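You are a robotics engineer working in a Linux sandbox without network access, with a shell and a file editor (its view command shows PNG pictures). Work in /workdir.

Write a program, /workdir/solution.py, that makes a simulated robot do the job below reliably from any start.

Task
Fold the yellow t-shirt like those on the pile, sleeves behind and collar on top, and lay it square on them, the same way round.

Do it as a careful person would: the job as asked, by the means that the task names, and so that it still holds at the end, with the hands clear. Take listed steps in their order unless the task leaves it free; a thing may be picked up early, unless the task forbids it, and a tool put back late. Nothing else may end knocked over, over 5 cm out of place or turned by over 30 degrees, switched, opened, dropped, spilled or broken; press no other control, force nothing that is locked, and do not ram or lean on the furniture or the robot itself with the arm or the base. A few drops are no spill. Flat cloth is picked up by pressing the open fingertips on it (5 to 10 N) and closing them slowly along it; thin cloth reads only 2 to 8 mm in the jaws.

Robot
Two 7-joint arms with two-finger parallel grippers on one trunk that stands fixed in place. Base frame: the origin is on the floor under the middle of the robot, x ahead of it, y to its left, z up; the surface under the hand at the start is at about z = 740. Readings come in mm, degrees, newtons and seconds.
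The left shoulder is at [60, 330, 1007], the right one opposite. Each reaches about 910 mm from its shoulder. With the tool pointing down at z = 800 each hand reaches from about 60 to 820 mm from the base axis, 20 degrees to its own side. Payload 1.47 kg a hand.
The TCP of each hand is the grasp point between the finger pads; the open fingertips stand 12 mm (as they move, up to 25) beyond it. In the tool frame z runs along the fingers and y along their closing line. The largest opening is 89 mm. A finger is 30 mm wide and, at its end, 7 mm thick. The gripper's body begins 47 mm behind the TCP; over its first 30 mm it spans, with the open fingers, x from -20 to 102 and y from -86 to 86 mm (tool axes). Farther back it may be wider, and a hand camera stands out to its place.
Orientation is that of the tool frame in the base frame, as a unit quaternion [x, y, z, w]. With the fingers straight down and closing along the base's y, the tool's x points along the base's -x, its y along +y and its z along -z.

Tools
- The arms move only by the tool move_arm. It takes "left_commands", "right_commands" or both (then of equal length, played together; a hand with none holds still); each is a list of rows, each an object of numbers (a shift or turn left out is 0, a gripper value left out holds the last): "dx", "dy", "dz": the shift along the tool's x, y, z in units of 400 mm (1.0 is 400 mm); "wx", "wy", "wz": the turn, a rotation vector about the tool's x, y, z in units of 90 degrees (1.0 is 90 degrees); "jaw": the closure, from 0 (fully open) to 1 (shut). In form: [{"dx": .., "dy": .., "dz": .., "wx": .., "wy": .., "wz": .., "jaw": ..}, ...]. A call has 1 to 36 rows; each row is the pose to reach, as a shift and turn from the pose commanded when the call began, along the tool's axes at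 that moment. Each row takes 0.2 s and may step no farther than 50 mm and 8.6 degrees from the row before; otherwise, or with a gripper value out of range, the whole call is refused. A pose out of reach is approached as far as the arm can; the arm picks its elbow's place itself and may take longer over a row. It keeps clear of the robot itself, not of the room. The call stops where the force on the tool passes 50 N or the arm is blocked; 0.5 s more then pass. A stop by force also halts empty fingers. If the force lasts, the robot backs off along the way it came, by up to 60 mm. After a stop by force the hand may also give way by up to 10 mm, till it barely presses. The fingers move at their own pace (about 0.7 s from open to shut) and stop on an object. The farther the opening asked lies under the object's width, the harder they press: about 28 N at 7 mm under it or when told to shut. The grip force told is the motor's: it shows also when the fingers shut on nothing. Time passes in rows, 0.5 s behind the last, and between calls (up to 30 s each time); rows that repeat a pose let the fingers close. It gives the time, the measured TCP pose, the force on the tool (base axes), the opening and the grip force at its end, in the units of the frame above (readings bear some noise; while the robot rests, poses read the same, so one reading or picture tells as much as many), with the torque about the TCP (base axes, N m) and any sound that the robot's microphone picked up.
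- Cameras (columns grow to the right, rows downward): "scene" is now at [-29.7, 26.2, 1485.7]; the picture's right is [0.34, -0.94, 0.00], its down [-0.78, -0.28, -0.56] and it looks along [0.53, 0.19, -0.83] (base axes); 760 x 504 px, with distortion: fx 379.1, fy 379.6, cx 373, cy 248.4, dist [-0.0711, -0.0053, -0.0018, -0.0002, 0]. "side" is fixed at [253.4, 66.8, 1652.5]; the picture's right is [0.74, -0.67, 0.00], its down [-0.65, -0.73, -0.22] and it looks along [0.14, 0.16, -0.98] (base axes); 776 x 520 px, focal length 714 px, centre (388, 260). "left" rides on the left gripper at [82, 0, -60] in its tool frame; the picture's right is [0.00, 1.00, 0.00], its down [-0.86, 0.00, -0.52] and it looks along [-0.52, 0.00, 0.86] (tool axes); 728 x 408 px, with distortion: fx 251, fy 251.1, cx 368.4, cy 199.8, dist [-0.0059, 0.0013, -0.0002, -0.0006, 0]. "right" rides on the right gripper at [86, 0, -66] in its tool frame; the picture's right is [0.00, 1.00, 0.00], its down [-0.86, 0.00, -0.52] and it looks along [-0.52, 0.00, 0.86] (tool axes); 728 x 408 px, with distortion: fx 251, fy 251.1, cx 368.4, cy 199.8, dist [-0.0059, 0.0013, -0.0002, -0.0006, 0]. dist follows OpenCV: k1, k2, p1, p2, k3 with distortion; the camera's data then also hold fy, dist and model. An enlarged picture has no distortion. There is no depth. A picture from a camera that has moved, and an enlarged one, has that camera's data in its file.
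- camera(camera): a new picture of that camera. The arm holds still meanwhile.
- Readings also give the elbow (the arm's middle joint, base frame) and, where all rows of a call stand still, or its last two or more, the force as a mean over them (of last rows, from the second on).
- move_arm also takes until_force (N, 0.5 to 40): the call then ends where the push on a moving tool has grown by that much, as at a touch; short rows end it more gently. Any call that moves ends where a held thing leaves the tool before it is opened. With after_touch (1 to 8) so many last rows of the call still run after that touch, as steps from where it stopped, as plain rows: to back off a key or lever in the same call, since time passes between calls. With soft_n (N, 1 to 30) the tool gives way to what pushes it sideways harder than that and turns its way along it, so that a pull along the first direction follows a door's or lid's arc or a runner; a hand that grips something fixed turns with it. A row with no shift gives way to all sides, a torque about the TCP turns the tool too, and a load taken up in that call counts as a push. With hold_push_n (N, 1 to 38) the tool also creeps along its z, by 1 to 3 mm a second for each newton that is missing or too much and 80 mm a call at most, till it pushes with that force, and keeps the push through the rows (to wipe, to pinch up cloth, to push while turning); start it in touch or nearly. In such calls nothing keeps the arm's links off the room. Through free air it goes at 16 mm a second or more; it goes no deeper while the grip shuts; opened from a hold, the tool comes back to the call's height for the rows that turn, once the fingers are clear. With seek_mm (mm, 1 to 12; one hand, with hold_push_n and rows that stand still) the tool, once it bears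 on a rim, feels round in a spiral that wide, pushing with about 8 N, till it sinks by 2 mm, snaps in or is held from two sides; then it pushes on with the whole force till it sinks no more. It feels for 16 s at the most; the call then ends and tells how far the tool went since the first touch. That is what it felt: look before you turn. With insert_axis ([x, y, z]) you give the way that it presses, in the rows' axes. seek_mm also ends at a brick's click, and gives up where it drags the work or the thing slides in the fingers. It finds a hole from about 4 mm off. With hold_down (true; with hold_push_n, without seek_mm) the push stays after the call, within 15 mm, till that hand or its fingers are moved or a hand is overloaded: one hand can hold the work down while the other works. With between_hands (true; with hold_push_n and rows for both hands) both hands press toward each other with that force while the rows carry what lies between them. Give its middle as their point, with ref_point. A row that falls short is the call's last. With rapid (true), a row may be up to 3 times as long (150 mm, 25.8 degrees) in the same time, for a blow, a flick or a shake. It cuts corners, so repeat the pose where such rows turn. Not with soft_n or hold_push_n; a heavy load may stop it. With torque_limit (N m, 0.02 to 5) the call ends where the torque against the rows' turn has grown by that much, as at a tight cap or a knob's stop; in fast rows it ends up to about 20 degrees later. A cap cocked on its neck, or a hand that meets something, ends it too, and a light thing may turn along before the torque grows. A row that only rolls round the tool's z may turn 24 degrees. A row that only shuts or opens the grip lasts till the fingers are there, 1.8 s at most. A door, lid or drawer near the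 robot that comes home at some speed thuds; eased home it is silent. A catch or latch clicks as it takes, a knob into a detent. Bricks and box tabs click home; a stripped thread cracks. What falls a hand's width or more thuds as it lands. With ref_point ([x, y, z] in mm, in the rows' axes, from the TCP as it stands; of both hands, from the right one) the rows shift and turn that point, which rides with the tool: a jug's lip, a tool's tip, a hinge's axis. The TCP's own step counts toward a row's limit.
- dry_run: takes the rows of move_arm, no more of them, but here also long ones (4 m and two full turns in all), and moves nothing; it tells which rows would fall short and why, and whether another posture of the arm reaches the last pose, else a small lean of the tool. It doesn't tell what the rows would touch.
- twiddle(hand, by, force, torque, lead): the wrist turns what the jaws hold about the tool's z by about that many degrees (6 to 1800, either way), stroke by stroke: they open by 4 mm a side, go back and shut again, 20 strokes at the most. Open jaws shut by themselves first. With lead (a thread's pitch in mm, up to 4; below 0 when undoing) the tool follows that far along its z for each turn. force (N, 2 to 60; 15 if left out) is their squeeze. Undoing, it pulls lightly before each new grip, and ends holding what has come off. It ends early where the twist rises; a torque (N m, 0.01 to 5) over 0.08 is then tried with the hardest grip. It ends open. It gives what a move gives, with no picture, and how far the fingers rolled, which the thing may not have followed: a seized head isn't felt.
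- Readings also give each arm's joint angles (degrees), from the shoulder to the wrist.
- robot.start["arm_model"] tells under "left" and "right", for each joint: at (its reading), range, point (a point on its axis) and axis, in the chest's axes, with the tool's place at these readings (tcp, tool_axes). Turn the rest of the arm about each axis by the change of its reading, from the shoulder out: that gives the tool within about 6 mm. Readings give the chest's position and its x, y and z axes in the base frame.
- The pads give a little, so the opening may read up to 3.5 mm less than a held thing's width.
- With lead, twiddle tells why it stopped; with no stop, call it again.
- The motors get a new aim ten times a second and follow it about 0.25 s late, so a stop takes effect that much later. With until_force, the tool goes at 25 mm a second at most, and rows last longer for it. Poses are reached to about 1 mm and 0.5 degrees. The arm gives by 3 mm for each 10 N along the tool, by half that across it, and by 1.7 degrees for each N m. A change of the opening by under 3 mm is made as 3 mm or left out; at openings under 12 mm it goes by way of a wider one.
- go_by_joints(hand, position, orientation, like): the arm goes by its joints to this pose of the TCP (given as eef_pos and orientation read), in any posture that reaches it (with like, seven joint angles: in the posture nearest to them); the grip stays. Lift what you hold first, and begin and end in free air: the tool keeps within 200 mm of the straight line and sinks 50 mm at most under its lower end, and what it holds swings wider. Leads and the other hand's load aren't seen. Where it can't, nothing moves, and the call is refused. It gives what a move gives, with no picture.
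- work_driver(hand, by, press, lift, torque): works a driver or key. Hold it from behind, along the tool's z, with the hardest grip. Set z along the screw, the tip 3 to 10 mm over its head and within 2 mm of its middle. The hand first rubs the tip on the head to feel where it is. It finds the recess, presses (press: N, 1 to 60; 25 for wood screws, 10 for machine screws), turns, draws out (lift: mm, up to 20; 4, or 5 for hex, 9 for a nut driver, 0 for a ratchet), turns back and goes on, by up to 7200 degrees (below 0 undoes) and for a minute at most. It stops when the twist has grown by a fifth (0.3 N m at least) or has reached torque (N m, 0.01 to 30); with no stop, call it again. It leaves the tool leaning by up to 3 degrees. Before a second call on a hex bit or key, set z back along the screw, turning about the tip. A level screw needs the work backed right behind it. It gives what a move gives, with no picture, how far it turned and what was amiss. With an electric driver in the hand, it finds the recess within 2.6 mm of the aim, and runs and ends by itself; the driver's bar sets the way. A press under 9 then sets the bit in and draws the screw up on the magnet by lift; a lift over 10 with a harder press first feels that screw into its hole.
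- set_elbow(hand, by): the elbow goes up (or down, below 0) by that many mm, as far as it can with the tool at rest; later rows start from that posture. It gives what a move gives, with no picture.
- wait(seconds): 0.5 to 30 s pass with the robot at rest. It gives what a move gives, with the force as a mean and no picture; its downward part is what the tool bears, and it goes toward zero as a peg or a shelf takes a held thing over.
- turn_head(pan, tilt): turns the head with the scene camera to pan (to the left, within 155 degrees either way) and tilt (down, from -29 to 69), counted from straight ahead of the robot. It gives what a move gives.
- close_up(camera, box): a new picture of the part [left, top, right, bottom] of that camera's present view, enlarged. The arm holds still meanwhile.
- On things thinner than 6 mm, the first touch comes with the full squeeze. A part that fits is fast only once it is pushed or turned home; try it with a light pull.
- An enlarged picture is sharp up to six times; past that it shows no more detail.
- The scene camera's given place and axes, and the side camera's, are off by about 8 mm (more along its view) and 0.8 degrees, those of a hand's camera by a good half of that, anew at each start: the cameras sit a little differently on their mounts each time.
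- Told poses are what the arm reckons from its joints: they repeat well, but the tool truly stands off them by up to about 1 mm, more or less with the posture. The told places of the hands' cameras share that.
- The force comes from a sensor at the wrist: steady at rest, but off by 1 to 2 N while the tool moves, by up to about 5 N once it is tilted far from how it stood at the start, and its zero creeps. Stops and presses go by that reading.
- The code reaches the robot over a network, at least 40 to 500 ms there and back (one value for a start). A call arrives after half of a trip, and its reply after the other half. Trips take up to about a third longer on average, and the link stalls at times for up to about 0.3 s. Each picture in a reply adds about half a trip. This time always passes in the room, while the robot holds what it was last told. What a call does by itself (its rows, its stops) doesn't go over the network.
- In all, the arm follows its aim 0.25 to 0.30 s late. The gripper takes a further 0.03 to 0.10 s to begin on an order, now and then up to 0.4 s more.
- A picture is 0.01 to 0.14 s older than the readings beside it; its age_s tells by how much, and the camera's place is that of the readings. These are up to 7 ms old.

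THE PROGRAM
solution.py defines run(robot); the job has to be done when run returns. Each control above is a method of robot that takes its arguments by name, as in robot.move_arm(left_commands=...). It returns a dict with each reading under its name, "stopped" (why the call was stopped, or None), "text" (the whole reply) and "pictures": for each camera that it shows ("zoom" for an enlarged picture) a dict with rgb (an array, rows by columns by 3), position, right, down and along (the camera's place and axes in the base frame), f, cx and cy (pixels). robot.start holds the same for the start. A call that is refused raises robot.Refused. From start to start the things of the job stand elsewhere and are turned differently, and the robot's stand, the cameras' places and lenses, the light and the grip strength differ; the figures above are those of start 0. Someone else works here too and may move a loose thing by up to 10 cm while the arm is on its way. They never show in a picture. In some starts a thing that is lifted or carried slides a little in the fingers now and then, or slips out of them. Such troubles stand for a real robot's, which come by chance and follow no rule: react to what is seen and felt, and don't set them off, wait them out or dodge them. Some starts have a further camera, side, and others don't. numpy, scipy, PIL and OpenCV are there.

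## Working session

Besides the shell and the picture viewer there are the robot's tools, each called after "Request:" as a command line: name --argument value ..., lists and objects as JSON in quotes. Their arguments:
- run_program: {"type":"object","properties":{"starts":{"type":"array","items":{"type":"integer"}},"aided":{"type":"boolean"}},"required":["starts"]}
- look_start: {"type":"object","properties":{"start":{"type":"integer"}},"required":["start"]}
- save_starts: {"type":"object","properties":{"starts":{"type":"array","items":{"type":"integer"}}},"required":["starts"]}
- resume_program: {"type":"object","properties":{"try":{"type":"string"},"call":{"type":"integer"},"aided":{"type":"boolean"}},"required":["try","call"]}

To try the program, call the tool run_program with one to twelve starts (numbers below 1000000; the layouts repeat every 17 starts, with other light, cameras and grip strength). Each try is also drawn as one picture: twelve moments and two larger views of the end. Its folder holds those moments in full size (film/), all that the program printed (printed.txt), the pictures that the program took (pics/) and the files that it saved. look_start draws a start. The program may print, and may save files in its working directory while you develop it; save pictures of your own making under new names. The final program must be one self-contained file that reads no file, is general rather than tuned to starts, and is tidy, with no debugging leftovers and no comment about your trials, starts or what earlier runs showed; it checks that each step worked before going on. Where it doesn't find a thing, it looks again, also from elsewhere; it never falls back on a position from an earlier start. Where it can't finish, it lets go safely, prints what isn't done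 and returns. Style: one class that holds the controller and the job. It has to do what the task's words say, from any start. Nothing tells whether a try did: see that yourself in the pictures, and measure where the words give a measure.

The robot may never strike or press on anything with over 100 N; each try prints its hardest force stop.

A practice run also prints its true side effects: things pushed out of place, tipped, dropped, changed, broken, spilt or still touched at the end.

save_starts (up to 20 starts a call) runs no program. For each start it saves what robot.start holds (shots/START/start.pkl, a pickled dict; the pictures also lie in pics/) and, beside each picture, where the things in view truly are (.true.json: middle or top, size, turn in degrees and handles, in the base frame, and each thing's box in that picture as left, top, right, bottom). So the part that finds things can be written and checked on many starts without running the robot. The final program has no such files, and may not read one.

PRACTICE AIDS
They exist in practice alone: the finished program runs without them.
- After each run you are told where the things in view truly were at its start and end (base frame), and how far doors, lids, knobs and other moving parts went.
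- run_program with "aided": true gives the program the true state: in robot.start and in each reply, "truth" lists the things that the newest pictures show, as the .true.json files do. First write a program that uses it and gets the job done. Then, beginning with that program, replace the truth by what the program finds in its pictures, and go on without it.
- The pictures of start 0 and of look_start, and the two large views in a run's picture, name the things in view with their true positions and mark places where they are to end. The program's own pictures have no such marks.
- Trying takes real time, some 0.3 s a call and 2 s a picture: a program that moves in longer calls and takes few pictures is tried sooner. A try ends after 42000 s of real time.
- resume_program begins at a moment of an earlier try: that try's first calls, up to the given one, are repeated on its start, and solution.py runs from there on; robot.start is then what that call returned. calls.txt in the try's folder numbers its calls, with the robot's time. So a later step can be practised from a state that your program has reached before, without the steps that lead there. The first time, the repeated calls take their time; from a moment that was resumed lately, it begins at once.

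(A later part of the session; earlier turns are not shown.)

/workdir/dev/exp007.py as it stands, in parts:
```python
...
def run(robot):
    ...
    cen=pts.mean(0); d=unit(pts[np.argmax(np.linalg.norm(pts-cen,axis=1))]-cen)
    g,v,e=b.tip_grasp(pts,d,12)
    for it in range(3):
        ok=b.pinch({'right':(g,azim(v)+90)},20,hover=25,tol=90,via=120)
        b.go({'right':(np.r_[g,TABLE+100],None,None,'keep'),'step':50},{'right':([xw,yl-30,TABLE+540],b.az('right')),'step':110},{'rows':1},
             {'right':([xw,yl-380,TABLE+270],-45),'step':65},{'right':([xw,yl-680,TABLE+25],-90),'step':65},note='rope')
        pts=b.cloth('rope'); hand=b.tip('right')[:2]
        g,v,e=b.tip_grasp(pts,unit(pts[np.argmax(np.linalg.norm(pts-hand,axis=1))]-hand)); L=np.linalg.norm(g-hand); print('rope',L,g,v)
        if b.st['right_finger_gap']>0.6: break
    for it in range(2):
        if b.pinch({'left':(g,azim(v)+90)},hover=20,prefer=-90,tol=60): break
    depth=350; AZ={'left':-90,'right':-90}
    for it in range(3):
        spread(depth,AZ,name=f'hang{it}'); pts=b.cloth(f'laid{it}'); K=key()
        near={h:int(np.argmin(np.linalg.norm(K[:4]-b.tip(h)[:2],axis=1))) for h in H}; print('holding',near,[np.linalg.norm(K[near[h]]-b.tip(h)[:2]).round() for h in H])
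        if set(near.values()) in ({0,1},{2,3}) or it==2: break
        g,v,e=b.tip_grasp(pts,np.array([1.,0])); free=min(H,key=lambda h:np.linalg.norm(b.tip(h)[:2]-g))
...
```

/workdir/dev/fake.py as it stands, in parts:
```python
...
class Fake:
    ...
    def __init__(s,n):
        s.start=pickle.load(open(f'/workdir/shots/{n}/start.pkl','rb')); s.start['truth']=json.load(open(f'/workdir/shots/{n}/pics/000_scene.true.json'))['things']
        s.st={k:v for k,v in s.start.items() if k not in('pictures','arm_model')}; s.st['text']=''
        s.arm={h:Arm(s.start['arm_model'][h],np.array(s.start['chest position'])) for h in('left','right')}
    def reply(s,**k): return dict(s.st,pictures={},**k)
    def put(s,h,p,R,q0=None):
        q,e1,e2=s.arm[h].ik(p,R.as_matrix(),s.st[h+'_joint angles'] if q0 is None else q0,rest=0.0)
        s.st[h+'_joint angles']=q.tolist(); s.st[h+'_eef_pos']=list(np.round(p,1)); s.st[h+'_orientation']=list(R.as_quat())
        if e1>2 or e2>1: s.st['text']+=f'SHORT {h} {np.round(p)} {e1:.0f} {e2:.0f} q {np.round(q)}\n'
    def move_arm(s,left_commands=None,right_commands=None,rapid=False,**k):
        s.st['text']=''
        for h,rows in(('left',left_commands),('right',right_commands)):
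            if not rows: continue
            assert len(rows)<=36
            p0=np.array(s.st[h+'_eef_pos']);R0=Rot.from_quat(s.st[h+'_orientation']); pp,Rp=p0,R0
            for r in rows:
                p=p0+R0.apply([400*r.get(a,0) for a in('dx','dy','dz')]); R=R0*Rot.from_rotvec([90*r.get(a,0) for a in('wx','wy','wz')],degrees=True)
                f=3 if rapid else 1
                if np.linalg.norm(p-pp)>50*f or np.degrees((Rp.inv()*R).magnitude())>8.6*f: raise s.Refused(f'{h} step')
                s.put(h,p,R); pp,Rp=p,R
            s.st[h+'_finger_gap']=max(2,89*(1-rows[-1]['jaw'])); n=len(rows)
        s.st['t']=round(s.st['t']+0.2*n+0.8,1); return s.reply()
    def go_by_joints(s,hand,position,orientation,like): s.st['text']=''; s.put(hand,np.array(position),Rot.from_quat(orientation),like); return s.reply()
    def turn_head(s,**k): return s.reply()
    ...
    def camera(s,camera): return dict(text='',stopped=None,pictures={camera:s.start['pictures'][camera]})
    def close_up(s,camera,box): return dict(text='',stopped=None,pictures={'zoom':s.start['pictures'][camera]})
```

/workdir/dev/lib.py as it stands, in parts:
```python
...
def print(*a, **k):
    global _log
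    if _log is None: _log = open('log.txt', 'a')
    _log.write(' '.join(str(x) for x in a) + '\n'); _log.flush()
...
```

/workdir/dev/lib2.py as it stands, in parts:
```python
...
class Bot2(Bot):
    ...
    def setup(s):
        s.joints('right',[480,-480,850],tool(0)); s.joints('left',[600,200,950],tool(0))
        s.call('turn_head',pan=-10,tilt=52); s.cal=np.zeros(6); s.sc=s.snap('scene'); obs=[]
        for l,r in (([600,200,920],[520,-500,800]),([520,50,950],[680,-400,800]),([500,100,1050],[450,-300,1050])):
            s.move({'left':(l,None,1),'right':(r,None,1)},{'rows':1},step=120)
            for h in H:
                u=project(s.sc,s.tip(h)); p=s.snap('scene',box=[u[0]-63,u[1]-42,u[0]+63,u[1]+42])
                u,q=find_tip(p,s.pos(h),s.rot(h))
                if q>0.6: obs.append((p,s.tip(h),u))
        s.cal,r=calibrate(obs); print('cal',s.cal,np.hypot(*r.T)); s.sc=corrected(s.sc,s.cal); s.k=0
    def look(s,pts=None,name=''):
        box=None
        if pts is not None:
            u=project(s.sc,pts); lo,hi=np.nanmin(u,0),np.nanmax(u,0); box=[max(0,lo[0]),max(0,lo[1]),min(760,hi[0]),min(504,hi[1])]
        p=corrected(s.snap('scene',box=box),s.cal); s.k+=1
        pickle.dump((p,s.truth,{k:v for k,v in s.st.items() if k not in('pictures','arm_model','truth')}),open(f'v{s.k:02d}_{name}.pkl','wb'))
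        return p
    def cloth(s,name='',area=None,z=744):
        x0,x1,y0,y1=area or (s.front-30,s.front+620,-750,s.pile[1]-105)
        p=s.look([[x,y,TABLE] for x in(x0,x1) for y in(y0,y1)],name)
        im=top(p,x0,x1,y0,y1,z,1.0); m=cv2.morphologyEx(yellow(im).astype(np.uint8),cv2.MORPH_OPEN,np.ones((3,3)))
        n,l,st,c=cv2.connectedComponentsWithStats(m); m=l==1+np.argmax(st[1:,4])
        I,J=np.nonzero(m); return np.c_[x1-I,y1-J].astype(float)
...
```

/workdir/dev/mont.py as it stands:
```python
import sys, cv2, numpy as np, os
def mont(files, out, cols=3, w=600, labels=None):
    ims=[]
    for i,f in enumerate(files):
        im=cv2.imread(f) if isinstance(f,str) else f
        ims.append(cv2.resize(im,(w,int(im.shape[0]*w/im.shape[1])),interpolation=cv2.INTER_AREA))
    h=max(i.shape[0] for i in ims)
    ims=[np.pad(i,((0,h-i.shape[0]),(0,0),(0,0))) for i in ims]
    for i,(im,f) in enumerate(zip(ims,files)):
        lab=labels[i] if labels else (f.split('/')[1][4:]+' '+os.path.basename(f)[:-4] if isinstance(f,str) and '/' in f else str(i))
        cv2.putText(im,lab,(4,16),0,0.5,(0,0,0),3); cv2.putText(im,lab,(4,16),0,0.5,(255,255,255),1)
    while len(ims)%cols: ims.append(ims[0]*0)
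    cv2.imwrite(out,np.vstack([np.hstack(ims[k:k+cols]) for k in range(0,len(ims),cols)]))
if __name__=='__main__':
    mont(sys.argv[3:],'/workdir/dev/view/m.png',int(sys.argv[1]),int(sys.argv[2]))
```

View /workdir/dev/view/m.png

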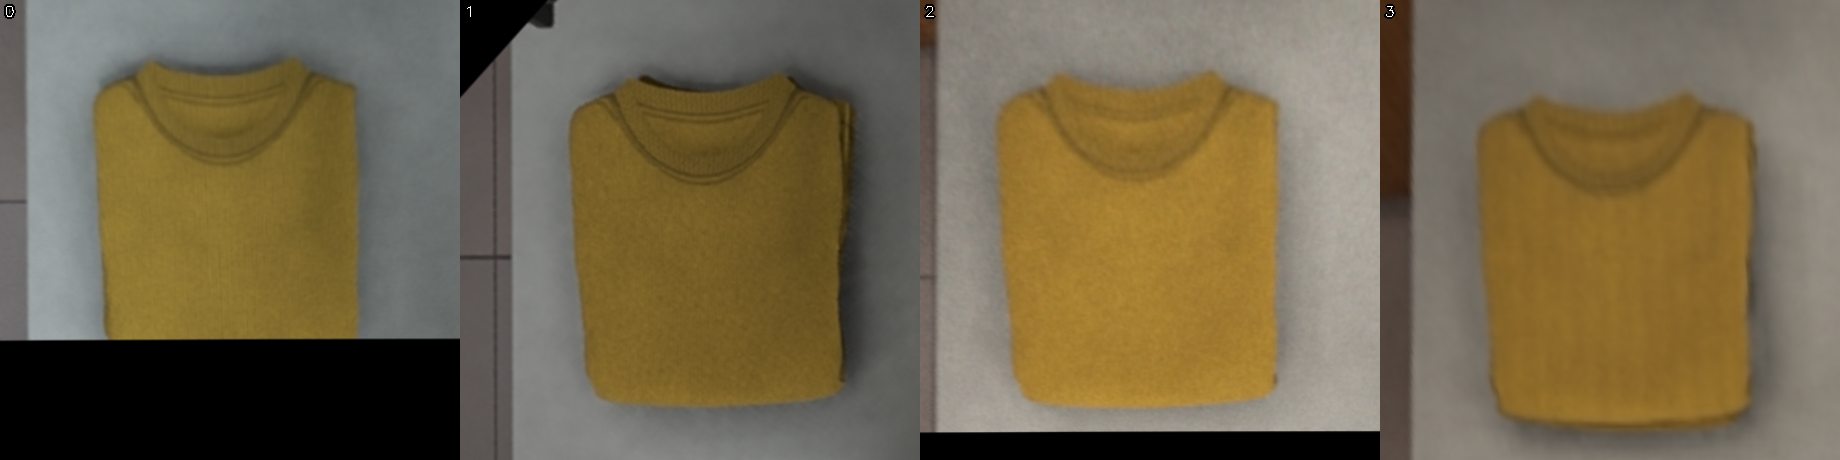

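```bash
cd /workdir; cat > dev/base.py <<'EOF'
"""Shake out a T-shirt, fold it like those on the pile and lay it on them.

Lengths are in mm, angles in degrees, places in the base frame. A garment's pose is (x, y, heading):
the point between the tips of its collar, and the direction from its hem to its collar. Points of the
pattern are (across, down) from there.
"""
from types import SimpleNamespace

import cv2
import numpy as np
from scipy import ndimage
from scipy.optimize import least_squares
from scipy.spatial.transform import Rotation

HANDS = ("left", "right")
SIDE = {"left": 1, "right": -1}
OTHER = {"left": "right", "right": "left"}
SHOULDER = {hand: np.array([60.0, 330.0 * SIDE[hand], 1007.0]) for hand in HANDS}
FULL_GAP = 89.0
FINGERTIP = 24.6    # beyond the TCP, with the jaws nearly shut
WRIST = 247.0       # behind the TCP
WRIST_OFFSET = 76.0
ARM_STRETCH = 612.0  # most that is asked of an arm, shoulder to wrist

HALF_WIDTH = 155.0
LENGTH = 445.0
PILE_HALF_WIDTH = 90.0
PILE_LENGTH = 218.0
PILE_HEIGHT = 42.0

CELL = 2.0
GRID_X = np.arange(130.0, 1100.0, CELL)
GRID_Y = np.arange(-850.0, 760.0, CELL)


def unit(vector):
    return np.asarray(vector, float) / np.linalg.norm(vector)


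def azimuth(vector):
    return float(np.degrees(np.arctan2(vector[1], vector[0])))


def direction(angle):
    return np.array([np.cos(np.radians(angle)), np.sin(np.radians(angle))])


def wrap(angle):
    return (angle + 180) % 360 - 180


def mirrored_line(*corners, spacing=6.0):
    """Points along a line of the pattern, and along its mirror image."""
    corners = np.array(corners, float)
    half = np.vstack([np.linspace(a, b, max(2, int(np.linalg.norm(b - a) / spacing)), endpoint=False)
                      for a, b in zip(corners, corners[1:])])
    return np.vstack([half, half * [-1, 1]])


COLLAR = ((0, 15), (25, 13), (42, 0), (54, 8))
SHIRT_OUTLINE = np.vstack([mirrored_line(*COLLAR, (127, 41)), mirrored_line((157, 200), (155, 370), spacing=9)])
HEM_OUTLINE = mirrored_line((0, 0), (150, 0), (155, 8), (155, 130))
FOLDED_OUTLINE = mirrored_line(*COLLAR, (88, 22), (91, 35), (87, 205), (75, 215), (0, 218))
FRONT_NECKLINE = mirrored_line((0, 67), (14, 65), (27, 59), (38, 49), (45, 38), spacing=3)


def place(pose, points):
    """Where points of the pattern lie for a garment in this pose."""
    points = np.asarray(points, float)
    return pose[:2] + points[..., :1] * direction(pose[2] + 90) - points[..., 1:] * direction(pose[2])


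def unplace(pose, points):
    offset = np.asarray(points, float) - pose[:2]
    return np.stack([offset @ direction(pose[2] + 90), -offset @ direction(pose[2])], -1)


def at_height(points, z):
    points = np.asarray(points, float)
    return np.concatenate([points, np.full(points.shape[:-1] + (1,), float(z))], -1)


def project(picture, points):
    offset = np.asarray(points, float) - picture["position"]
    depth = offset @ picture["along"]
    depth = np.where(depth > 1, depth, np.nan)
    x, y = offset @ picture["right"] / depth, offset @ picture["down"] / depth
    if picture.get("dist") is not None:
        k1, k2, p1, p2, k3 = picture["dist"]
        r2 = x * x + y * y
        gain = np.where(r2 < 3.2, 1 + k1 * r2 + k2 * r2 ** 2 + k3 * r2 ** 3, np.nan)
        x, y = (x * gain + 2 * p1 * x * y + p2 * (r2 + 2 * x * x),
                y * gain + p1 * (r2 + 2 * y * y) + 2 * p2 * x * y)
    return np.stack([picture["cx"] + picture["f"] * x, picture["cy"] + picture.get("fy", picture["f"]) * y], -1)


def resample(picture, points):
    """The colours that a picture shows at a grid of points; black outside it."""
    pixels = np.nan_to_num(project(picture, points), nan=-9).astype(np.float32)
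    return cv2.remap(np.ascontiguousarray(picture["rgb"]), pixels[..., 0], pixels[..., 1], cv2.INTER_LINEAR)


def remounted(picture, error):
    """The picture with its camera shifted and turned along its own axes."""
    axes = np.array([picture[key] for key in ("right", "down", "along")]).T
    turned = axes @ Rotation.from_rotvec(error[3:], degrees=True).as_matrix()
    return dict(picture, position=picture["position"] + axes @ error[:3],
                right=turned[:, 0], down=turned[:, 1], along=turned[:, 2])


def find_fingertips(picture, tip, turn):
    """The pixel at which the shut fingertips' end shows, and how well they match there."""
    corners = np.array([[x, y, z] for x in (-15, 15) for y in (-7, 7) for z in (-22, 0)])
    expected = project(picture, tip)
    scale = picture["f"] / np.linalg.norm(tip - picture["position"])
    half = int(40 * scale)
    outline = project(picture, tip + turn.apply(corners)) - expected + half
    shape = np.zeros((2 * half, 2 * half), np.uint8)
    cv2.fillConvexPoly(shape, cv2.convexHull(np.round(outline * 8).astype(np.int32)), 1, shift=3)
    end = np.arange(2 * half)[:, None] > outline[:, 1].max() - 14 * scale
    inside = end & (shape > 0) & (cv2.distanceTransform(shape, cv2.DIST_L2, 5) < 4 * scale)
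    around = end & (shape == 0) & (cv2.distanceTransform(1 - shape, cv2.DIST_L2, 5) < 4 * scale)
    light = cv2.GaussianBlur(picture["rgb"], (0, 0), 1).max(2).astype(np.float32)
    dark = np.clip(2 - light / (0.35 * np.percentile(light, 70)), 0, 1).astype(np.float32)
    match = cv2.matchTemplate(dark, (inside / inside.sum() - around / around.sum()).astype(np.float32), cv2.TM_CCORR)
    rows, columns = np.indices(match.shape) + half
    match[np.hypot(columns - expected[0], rows - expected[1]) > 50 * scale] = -1
    best = np.unravel_index(match.argmax(), match.shape)
    return np.array([columns[best], rows[best]], float), float(match[best])


def yellow(colours):
    hsv = cv2.cvtColor(cv2.GaussianBlur(colours, (0, 0), 0.6), cv2.COLOR_RGB2HSV)
    mask = (hsv[..., 0] >= 16) & (hsv[..., 0] <= 32) & (hsv[..., 1] > 120) & (hsv[..., 2] > 25)
    return ndimage.binary_opening(mask, np.ones((2, 2)))


def table_grid(z):
    return at_height(np.stack(np.meshgrid(GRID_X, GRID_Y, indexing="ij"), -1), z)


def patches(mask, least=4000):
    """The connected parts of a mask of the table, largest first."""
    labels, _ = ndimage.label(mask)
    areas = np.bincount(labels.ravel())[1:] * CELL ** 2
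    found = []
    for label in np.argsort(-areas)[:np.sum(areas > least)] + 1:
        part = ndimage.binary_fill_holes(labels == label).astype(np.uint8)
        rows, columns = np.nonzero(part)
        outside = cv2.distanceTransform(1 - part, cv2.DIST_L2, 5) - cv2.distanceTransform(part, cv2.DIST_L2, 5)
        found.append(SimpleNamespace(points=np.c_[GRID_X[rows], GRID_Y[columns]], area=len(rows) * CELL ** 2,
                                     outside=(outside - 0.5 * np.sign(outside)) * CELL))
    return found


def beyond_edge(patch, points):
    """How far points lie outside a patch (below 0: inside it)."""
    cells = (np.asarray(points) - [GRID_X[0], GRID_Y[0]]) / CELL
    return ndimage.map_coordinates(patch.outside, np.moveaxis(cells, -1, 0), order=1, mode="nearest")


def fit_outline(patch, outline, headings=range(0, 360, 6)):
    """The pose in which an outline best follows a patch's edge, and the share of it that does."""
    def misfit(pose):
        return beyond_edge(patch, place(pose, outline))

    points, guesses = patch.points[::7], []
    for heading in headings:
        across, down = unplace(np.array([0, 0, heading]), points).T
        top = down.min()
        for rows in (down < top + 25, down < top + 110, down > top + outline[:, 1].max() - 60):
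            if rows.any():
                middle = (across[rows].min() + across[rows].max()) / 2
                guesses.append(np.r_[place(np.array([0, 0, heading]), (middle, top)), heading])
    guesses.sort(key=lambda pose: np.minimum(abs(misfit(pose)), 25).mean())
    fits = []
    for pose in guesses[:6]:
        for slack in (10, 3):
            pose = least_squares(misfit, pose, loss="cauchy", f_scale=slack, x_scale=[1, 1, 0.3], max_nfev=12).x
        fits.append((pose, float(np.mean(abs(misfit(pose)) < 6)), np.minimum(abs(misfit(pose)), 12).mean()))
    return min(fits, key=lambda fit: fit[2])[:2]


def neckline(picture, pose, z):
    """How clearly the seam of the deep front neckline shows, and how far off its place in the pattern."""
    grid = np.stack(np.meshgrid(np.arange(-80.0, 81), np.arange(0.0, 100), indexing="ij"), -1)
    light = resample(picture, at_height(place(pose, grid), z)).astype(np.float32)[..., :2].sum(-1) + 1
    lines = np.clip(1 - cv2.GaussianBlur(light, (0, 0), 1.2) / cv2.GaussianBlur(light, (0, 0), 5), -0.05, 0.08)
    shifts = np.array([(across, down) for across in range(-24, 25, 2) for down in range(-10, 15)])
    cells = np.round(FRONT_NECKLINE + shifts[:, None] + [80, 0]).astype(int)
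    strength = np.percentile(lines[cells[..., 0], cells[..., 1]], 30, axis=1)
    return float(strength.max()), shifts[strength.argmax()]


def tip_of(points, outward, inset=14):
    """A point just inside the corner that lies farthest this way, and the direction in which that corner points."""
    end = points[np.argmax(points @ outward)]
    distance = np.linalg.norm(points - end, axis=1)
    way = unit(end - points[distance < 45].mean(0))
    near = points[distance < 28]
    reach = (near @ way).max()
    middle = near[near @ way > reach - 2 * inset].mean(0)
    return middle + way * (reach - inset - middle @ way), azimuth(way)


def edge_of(points, through, outward):
    """Where a finger-wide lane through a point, followed in this direction, leaves the cloth."""
    offset = points - through
    lane = offset[abs(offset @ direction(outward + 90)) < 11] @ direction(outward)
    if len(lane) < 20:
        return None
    return through + direction(outward) * (np.sort(lane)[-6] + CELL / 2)


def tool_turn(camera_side, lean):
    """The tool with its camera at this azimuth and its fingers leaning by a level vector of degrees."""
    upright = Rotation.from_euler("xz", [180, camera_side], degrees=True)
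    return Rotation.from_rotvec([lean[1], -lean[0], 0], degrees=True) * upright


def arm_stretch(hand, tip, turn):
    """The distance from shoulder to wrist, and the roll of the last joint."""
    x, y, z = turn.as_matrix().T
    reach = tip - (FINGERTIP + WRIST) * z - SHOULDER[hand]
    across = reach - (reach @ z) * z
    return np.hypot(reach @ z, np.linalg.norm(across) - WRIST_OFFSET), azimuth((across @ x, across @ y))


def within_reach(hand, tip, camera_side, lean):
    """The lean, with as much more of it away from the shoulder as the arm needs to get there."""
    away = unit((tip - SHOULDER[hand])[:2])
    extra = 0.0
    for step in (8, 2, 0.5):
        while extra < 85 and arm_stretch(hand, tip, tool_turn(camera_side, lean + extra * away))[0] > ARM_STRETCH:
            extra += step
        extra = max(0.0, extra - step)
    return lean + extra * away


def tip_drop(turn, gap):
    """How far the lowest corner of the fingertips lies under their middle."""
    x, y, _ = turn.as_matrix().T
    return 13 * abs(x[2]) + (gap / 2 + 5) * abs(y[2])


class Controller:
    def __init__(self, robot):
        self.robot = robot
        self.state = dict(robot.start)
        self.table = 740.0
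        self.aim = {}
        self.mount = np.zeros(6)
        self.scene = robot.start["pictures"]["scene"]

    # ---- arms ----

    def call(self, control, **arguments):
        reply = getattr(self.robot, control)(**arguments)
        self.state.update(reply)
        return reply

    def turn(self, hand):
        return Rotation.from_quat(self.state[hand + "_orientation"])

    def tip(self, hand):
        return self.state[hand + "_eef_pos"] + self.turn(hand).apply([0, 0, FINGERTIP])

    def holds(self, *hands):
        return all(0.6 < self.state[hand + "_finger_gap"] < 20 and self.aim[hand]["gap"] == 0 for hand in hands)

    def pose_for(self, hand, aim):
        """TCP, turn and gap for an aim; its height is that of the fingertips' lowest corner over the table."""
        tip = np.r_[aim["xy"], self.table + aim["z"]]
        turn = tool_turn(aim["side"], aim["lean"])
        return tip + [0, 0, tip_drop(turn, aim["gap"])] - turn.apply([0, 0, FINGERTIP]), turn, aim["gap"]

    def resolved(self, hand, aim, change):
        aim = dict(aim, **change)
        aim["xy"], aim["lean"] = np.array(aim["xy"], float), np.array(aim["lean"], float)
        away = azimuth(aim["xy"] - SHOULDER[hand][:2])
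        aim["side"] = away + wrap(aim["side"] - away)
        aim["lean"] = within_reach(hand, np.r_[aim["xy"], self.table + aim["z"] + 6], aim["side"], aim["lean"])
        return aim

    def plan(self, legs):
        """Rows for each hand. A leg gives changes of the hands' aims, and may give a step length and least rows."""
        hands = [hand for hand in HANDS if any(hand in leg for leg in legs)]
        aims = {hand: self.aim[hand] for hand in hands}
        rows = {hand: [] for hand in hands}
        for leg in legs:
            step = leg.get("step", 45)
            ends = {hand: self.resolved(hand, aims[hand], leg.get(hand, {})) for hand in hands}
            count = leg.get("rows", 1)
            while True:
                paths = {hand: [self.pose_for(hand, {key: aims[hand][key] + (end - aims[hand][key]) * k / count
                                                     for key, end in ends[hand].items()}) for k in range(count + 1)]
                         for hand in hands}
                load = max(max(np.linalg.norm(a[0] - b[0]) / min(2 * step, 135),
                               np.linalg.norm(a[0] + a[1].apply([0, 0, FINGERTIP]) - b[0] - b[1].apply([0, 0, FINGERTIP])) / step,
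                               np.degrees((a[1].inv() * b[1]).magnitude()) / (20 if step > 60 else 14))
                           for path in paths.values() for a, b in zip(path, path[1:]))
                if load <= 1:
                    break
                count = max(count + 1, int(count * load))
            for hand in hands:
                rows[hand] += paths[hand][1:]
            aims = ends
        return rows, aims

    def commands(self, rows):
        commands = {}
        for hand, poses in rows.items():
            origin, back = np.array(self.state[hand + "_eef_pos"]), self.turn(hand).inv()
            commands[hand + "_commands"] = [
                dict(zip(("dx", "dy", "dz", "wx", "wy", "wz", "jaw"),
                         np.r_[back.apply(tcp - origin) / 400, (back * turn).as_rotvec(degrees=True) / 90,
                               np.clip(1 - gap / FULL_GAP, 0, 1)].tolist())) for tcp, turn, gap in poses]
        return commands

    def take_stock(self, hand):
        """Sets the aim to where the hand is."""
        turn, tip, aim = self.turn(hand), self.tip(hand), self.aim[hand]
        fingers = turn.apply([0, 0, 1])
        lean = fingers[:2] / max(np.linalg.norm(fingers[:2]), 1e-9) * np.degrees(np.arccos(np.clip(-fingers[2], -1, 1)))
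        side = azimuth(((tool_turn(0, lean) * tool_turn(0, (0, 0)).inv()).inv() * turn).apply([1, 0, 0]))
        self.aim[hand] = dict(xy=tip[:2], z=tip[2] - self.table - tip_drop(turn, aim["gap"]),
                              side=aim["side"] + wrap(side - aim["side"]), lean=lean, gap=aim["gap"])

    def go(self, *legs, **options):
        """Plays the legs; true if the hands got to their ends."""
        rows, aims = self.plan(legs)
        count = len(next(iter(rows.values())))
        share = int(np.ceil(count / np.ceil(count / 30)))
        for first in range(0, count, share):
            part = {hand: poses[first:first + share] for hand, poses in rows.items()}
            try:
                stopped = self.call("move_arm", **self.commands(part), **(options or {"rapid": True}))["stopped"]
            except self.robot.Refused:
                stopped = self.call("wait", seconds=0.5) is not None
            if stopped:
                break
        self.aim.update(aims)
        missed = [hand for hand in rows if np.linalg.norm(self.state[hand + "_eef_pos"] - rows[hand][-1][0]) > 8]
        for hand in rows:
            if stopped or options or hand in missed:
                self.aim[hand]["gap"] = part[hand][-1][2]
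                self.take_stock(hand)
        return not stopped and not missed

    def go_by_joints(self, hand, **aim):
        """Takes a hand to an aim in a posture with the elbow up and the wrist in the middle of its range."""
        aim = self.resolved(hand, dict(side=0.0, lean=(0, 0), gap=self.aim.get(hand, {}).get("gap", FULL_GAP)), aim)
        tcp, turn, _ = self.pose_for(hand, aim)
        away = azimuth(tcp - SHOULDER[hand])
        like = [-SIDE[hand] * away, 0, 0, 100, 0, 80, -SIDE[hand] * wrap(away - aim["side"])]
        self.call("go_by_joints", hand=hand, position=tcp.tolist(), orientation=turn.as_quat().tolist(), like=like)
        self.aim[hand] = aim

    # ---- eyes ----

    def picture(self, points=None):
        """A picture of the head's camera, enlarged to these points if any are given."""
        if points is None:
            self.scene = self.call("camera", camera="scene")["pictures"]["scene"]
            return remounted(self.scene, self.mount)
        height, width = self.scene["rgb"].shape[:2]
        pixels = project(remounted(self.scene, self.mount), points).reshape(-1, 2)
        low = np.clip(np.nanmin(pixels, 0), 0, [width - 60, height - 40])
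        high = np.clip(np.nanmax(pixels, 0), low + [60, 40], [width, height])
        box = np.r_[low, high].astype(int).tolist()
        return remounted(self.call("close_up", camera="scene", box=box)["pictures"]["zoom"], self.mount)

    def face(self, pan, tilt):
        self.call("turn_head", pan=float(pan), tilt=float(tilt))
        return self.picture()

    def calibrate(self):
        """Finds how the head's camera sits on its mount, from where it sees the fingertips."""
        sightings = []
        for spots in (((600, 200, 165), (520, -500, 135)), ((520, 50, 185), (680, -400, 135)),
                      ((500, 100, 285), (450, -300, 285))):
            self.go({"step": 120, **{hand: dict(xy=spot[:2], z=spot[2], gap=0) for hand, spot in zip(HANDS, spots)}},
                    {"rows": 1})
            for hand in HANDS:
                tip = self.tip(hand)
                margin = 42 * np.linalg.norm(tip - self.scene["position"]) / self.scene["f"]
                picture = self.picture([tip + sign * margin * (1.5 * self.scene["right"] + self.scene["down"])
                                        for sign in (-1, 1)])
                pixel, match = find_fingertips(picture, tip, self.turn(hand))
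                if match > 0.6:
                    sightings.append((picture, tip, pixel))

        def misfit(error):
            seen = [(project(remounted(picture, error), tip) - pixel) * np.linalg.norm(tip - picture["position"])
                    / picture["f"] / 0.7 for picture, tip, pixel in sightings]
            return np.concatenate(seen + [error / [8, 8, 8, 0.8, 0.8, 0.8]])

        self.mount = least_squares(misfit, np.zeros(6), loss="soft_l1", f_scale=2.0).x
EOF
cat > dev/t_perc.py <<'EOF'
import sys,glob,pickle,time; sys.path.insert(0,'/workdir/dev')
from base import *
np.set_printoptions(precision=0,suppress=True)
for f in sorted(glob.glob('runs/007*/v*_flat[012].pkl')+glob.glob('runs/007*/v*_laid0.pkl'),key=lambda f:(f.split('_')[-1],int(f.split('start')[1].split('/')[0]))):
    p,t,st=pickle.load(open(f,'rb')); t0=time.time(); G=table_grid(744)
    pile=[x for x in t if 'folded' in x['name']]; m=yellow(resample(p,G))&(G[...,1]<(pile[0]['centre'][1]-105 if pile else 120))
    c=patches(m)[0]; t1=time.time(); a,sa=fit_outline(c,SHIRT_OUTLINE); t2=time.time(); b,sb=fit_outline(c,HEM_OUTLINE); n=neckline(p,a,744)
    print(f[9:-4].ljust(22),'area %.0f'%(c.area/100),'T',a,'%.2f'%sa,'hem',b,'%.2f'%sb,'neck %.3f'%n[0],n[1],'%.2f %.2f'%(t1-t0,t2-t1))
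EOF
python3 dev/t_perc.py
```

```text
start0/v07_flat0       area 834 T [ 549. -151.  344.] 0.38 hem [ 538. -140.  346.] 0.66 neck 0.003 [ 4 -5] 0.07 0.05
start1/v05_flat0       area 1121 T [ 329. -236.  181.] 0.56 hem [ 654. -242.   -6.] 1.00 neck 0.007 [22 -6] 0.08 0.08
start2/v07_flat0       area 983 T [ 264. -214.  176.] 0.54 hem [ 556. -235.  354.] 0.99 neck 0.000 [-8 -7] 0.05 0.05
start3/v07_flat0       area 796 T [ 521. -159.    8.] 0.36 hem [ 502. -110.    8.] 0.91 neck 0.001 [-14  14] 0.05 0.05
start4/v05_flat0       area 1010 T [ 288. -139.  172.] 0.54 hem [ 597. -181.  352.] 1.00 neck 0.014 [ 8 13] 0.05 0.05
start5/v07_flat0       area 977 T [ 254. -177.  175.] 0.57 hem [ 550. -200.  355.] 1.00 neck 0.002 [-18  -7] 0.05 0.05
start7/v05_flat0       area 962 T [ 262. -183.  175.] 0.51 hem [ 549. -212.  353.] 1.00 neck 0.005 [12 -6] 0.05 0.05
start8/v05_flat0       area 529 T [258.   9. 179.] 0.38 hem [ 277. -105.  182.] 0.67 neck 0.002 [-8 -3] 0.05 0.05
start10/v05_flat0      area 1130 T [ 598. -356.  284.] 0.45 hem [ 703. -193.  354.] 0.79 neck 0.001 [-12  14] 0.05 0.05
start12/v05_flat0      area 1008 T [ 423. -338.  262.] 0.51 hem [ 604. -184.  353.] 0.98 neck 0.003 [ -2 -10] 0.05 0.05
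start13/v05_flat0      area 513 T [ 262. -193.  182.] 0.39 hem [ 277. -200.  177.] 0.64 neck 0.023 [-4 14] 0.04 0.04
start16/v07_flat0      area 975 T [ 459. -339.  255.] 0.45 hem [ 672. -147.  350.] 0.93 neck 0.001 [-10  -6] 0.05 0.05
start0/v09_flat1       area 1039 T [ 655. -211.  325.] 0.59 hem [615.  -9.  42.] 0.49 neck 0.001 [0 2] 0.04 0.05
start1/v07_flat1       area 1407 T [ 760. -203.   -3.] 0.93 hem [ 324. -179.  178.] 0.93 neck 0.005 [  0 -10] 0.05 0.05
start2/v09_flat1       area 590 T [ 520. -159.  252.] 0.44 hem [ 478. -123.  243.] 0.64 neck 0.001 [14 -8] 0.04 0.05
start3/v09_flat1       area 1339 T [ 670. -179.    1.] 0.95 hem [ 259. -194.  183.] 0.76 neck 0.004 [-12 -10] 0.04 0.05
start4/v07_flat1       area 1359 T [ 733. -128.  360.] 0.90 hem [ 291. -117.  176.] 0.96 neck 0.004 [ -2 -10] 0.04 0.05
start5/v09_flat1       area 1261 T [ 647. -192.   -1.] 0.94 hem [ 258. -181.  178.] 0.99 neck 0.002 [-10  -7] 0.06 0.05
start7/v07_flat1       area 1306 T [ 679. -130.    8.] 0.97 hem [ 275. -181.  186.] 0.98 neck 0.056 [ 4 -3] 0.04 0.05
start8/v07_flat1       area 388 T [ 233. -152.  201.] 0.35 hem [ 347. -242.  249.] 0.62 neck 0.080 [-20  11] 0.05 0.05
start10/v07_flat1      area 1250 T [798. -93. 363.] 0.85 hem [ 398. -110.  179.] 0.73 neck 0.003 [16  5] 0.04 0.05
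start12/v07_flat1      area 414 T [ 688. -222.   36.] 0.45 hem [ 510. -201.   93.] 0.46 neck 0.004 [20  9] 0.05 0.04
start16/v09_flat1      area 1184 T [ 795. -108.   -1.] 0.64 hem [ 761. -218.  334.] 0.63 neck 0.018 [-10   6] 0.05 0.05
start0/v11_flat2       area 971 T [ 649. -113.   -1.] 0.72 hem [ 278. -109.  180.] 0.81 neck 0.004 [-4  1] 0.04 0.05
start1/v09_flat2       area 1313 T [ 328. -207.  187.] 0.68 hem [ 754. -167.    1.] 0.65 neck -0.002 [14 -1] 0.05 0.05
start3/v11_flat2       area 1329 T [ 243. -194.  184.] 0.68 hem [ 677. -173.    0.] 0.67 neck 0.020 [-20   2] 0.04 0.05
start4/v09_flat2       area 1067 T [ 669. -126.   -2.] 0.57 hem [ 294. -111.  180.] 0.70 neck 0.003 [-20  -6] 0.05 0.05
start5/v11_flat2       area 1353 T [ 237. -173.  178.] 0.80 hem [ 671. -186.   -1.] 1.00 neck 0.063 [ 2 12] 0.04 0.05
start7/v09_flat2       area 1028 T [ 249. -216.  190.] 0.55 hem [ 609. -161.    3.] 0.72 neck 0.000 [22  9] 0.04 0.05
start10/v09_flat2      area 1076 T [783. -69.   8.] 0.62 hem [ 394. -115.  180.] 0.61 neck 0.002 [24 -2] 0.04 0.05
start16/v11_flat2      area 1266 T [ 378. -145.  184.] 0.61 hem [ 800. -129.  359.] 0.53 neck -0.003 [20 10] 0.06 0.09
start0/v04_laid0       area 871 T [ 559. -188.  338.] 0.57 hem [ 280. -142.  181.] 0.67 neck 0.004 [14 -6] 0.05 0.05
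start1/v04_laid0       area 1080 T [ 332. -228.  179.] 0.60 hem [ 654. -242.  353.] 1.00 neck 0.009 [24 -6] 0.05 0.05
start2/v04_laid0       area 944 T [ 521. -334.  323.] 0.70 hem [ 285. -210.  181.] 0.69 neck 0.001 [-14  13] 0.05 0.05
start3/v04_laid0       area 423 T [ 267. -273.  191.] 0.39 hem [ 280. -164.  179.] 0.81 neck 0.002 [-2 -1] 0.05 0.05
start4/v04_laid0       area 993 T [ 421. -340.  264.] 0.47 hem [ 597. -182.   -5.] 1.00 neck 0.004 [  0 -10] 0.05 0.07
start5/v04_laid0       area 922 T [ 509. -340.  321.] 0.54 hem [ 279. -213.  182.] 0.68 neck 0.002 [24 -9] 0.05 0.06
start7/v04_laid0       area 906 T [ 268. -198.  177.] 0.50 hem [ 551. -213.  356.] 1.00 neck 0.011 [-8 -5] 0.05 0.05
start8/v04_laid0       area 493 T [ 267. -226.  189.] 0.38 hem [ 279. -160.  182.] 0.78 neck 0.001 [24 -3] 0.04 0.05
start10/v04_laid0      area 1094 T [ 592. -355.  280.] 0.50 hem [ 703. -193.  354.] 0.79 neck 0.004 [-8 13] 0.05 0.05
start12/v04_laid0      area 972 T [ 417. -339.  261.] 0.56 hem [ 604. -184.  353.] 0.90 neck 0.001 [8 5] 0.04 0.05
start13/v04_laid0      area 495 T [ 264. -205.  185.] 0.38 hem [ 279. -206.  180.] 0.59 neck 0.019 [-16  14] 0.04 0.05
start16/v04_laid0      area 949 T [ 665. -278.  319.] 0.70 hem [ 417. -164.  181.] 0.79 neck 0.001 [-8 14] 0.04 0.05
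```

```bash
cd /workdir; python3 dev/mont.py 3 640 shots/0/pics/000_scene.png shots/3/pics/000_scene.png shots/10/pics/000_scene.png $(ls runs/007_start0/film/* | sed -n '3p') $(ls runs/007_start7/film/* | sed -n '5p') $(ls runs/007_start10/film/* | sed -n '5p')
```

```text
(no output)
```

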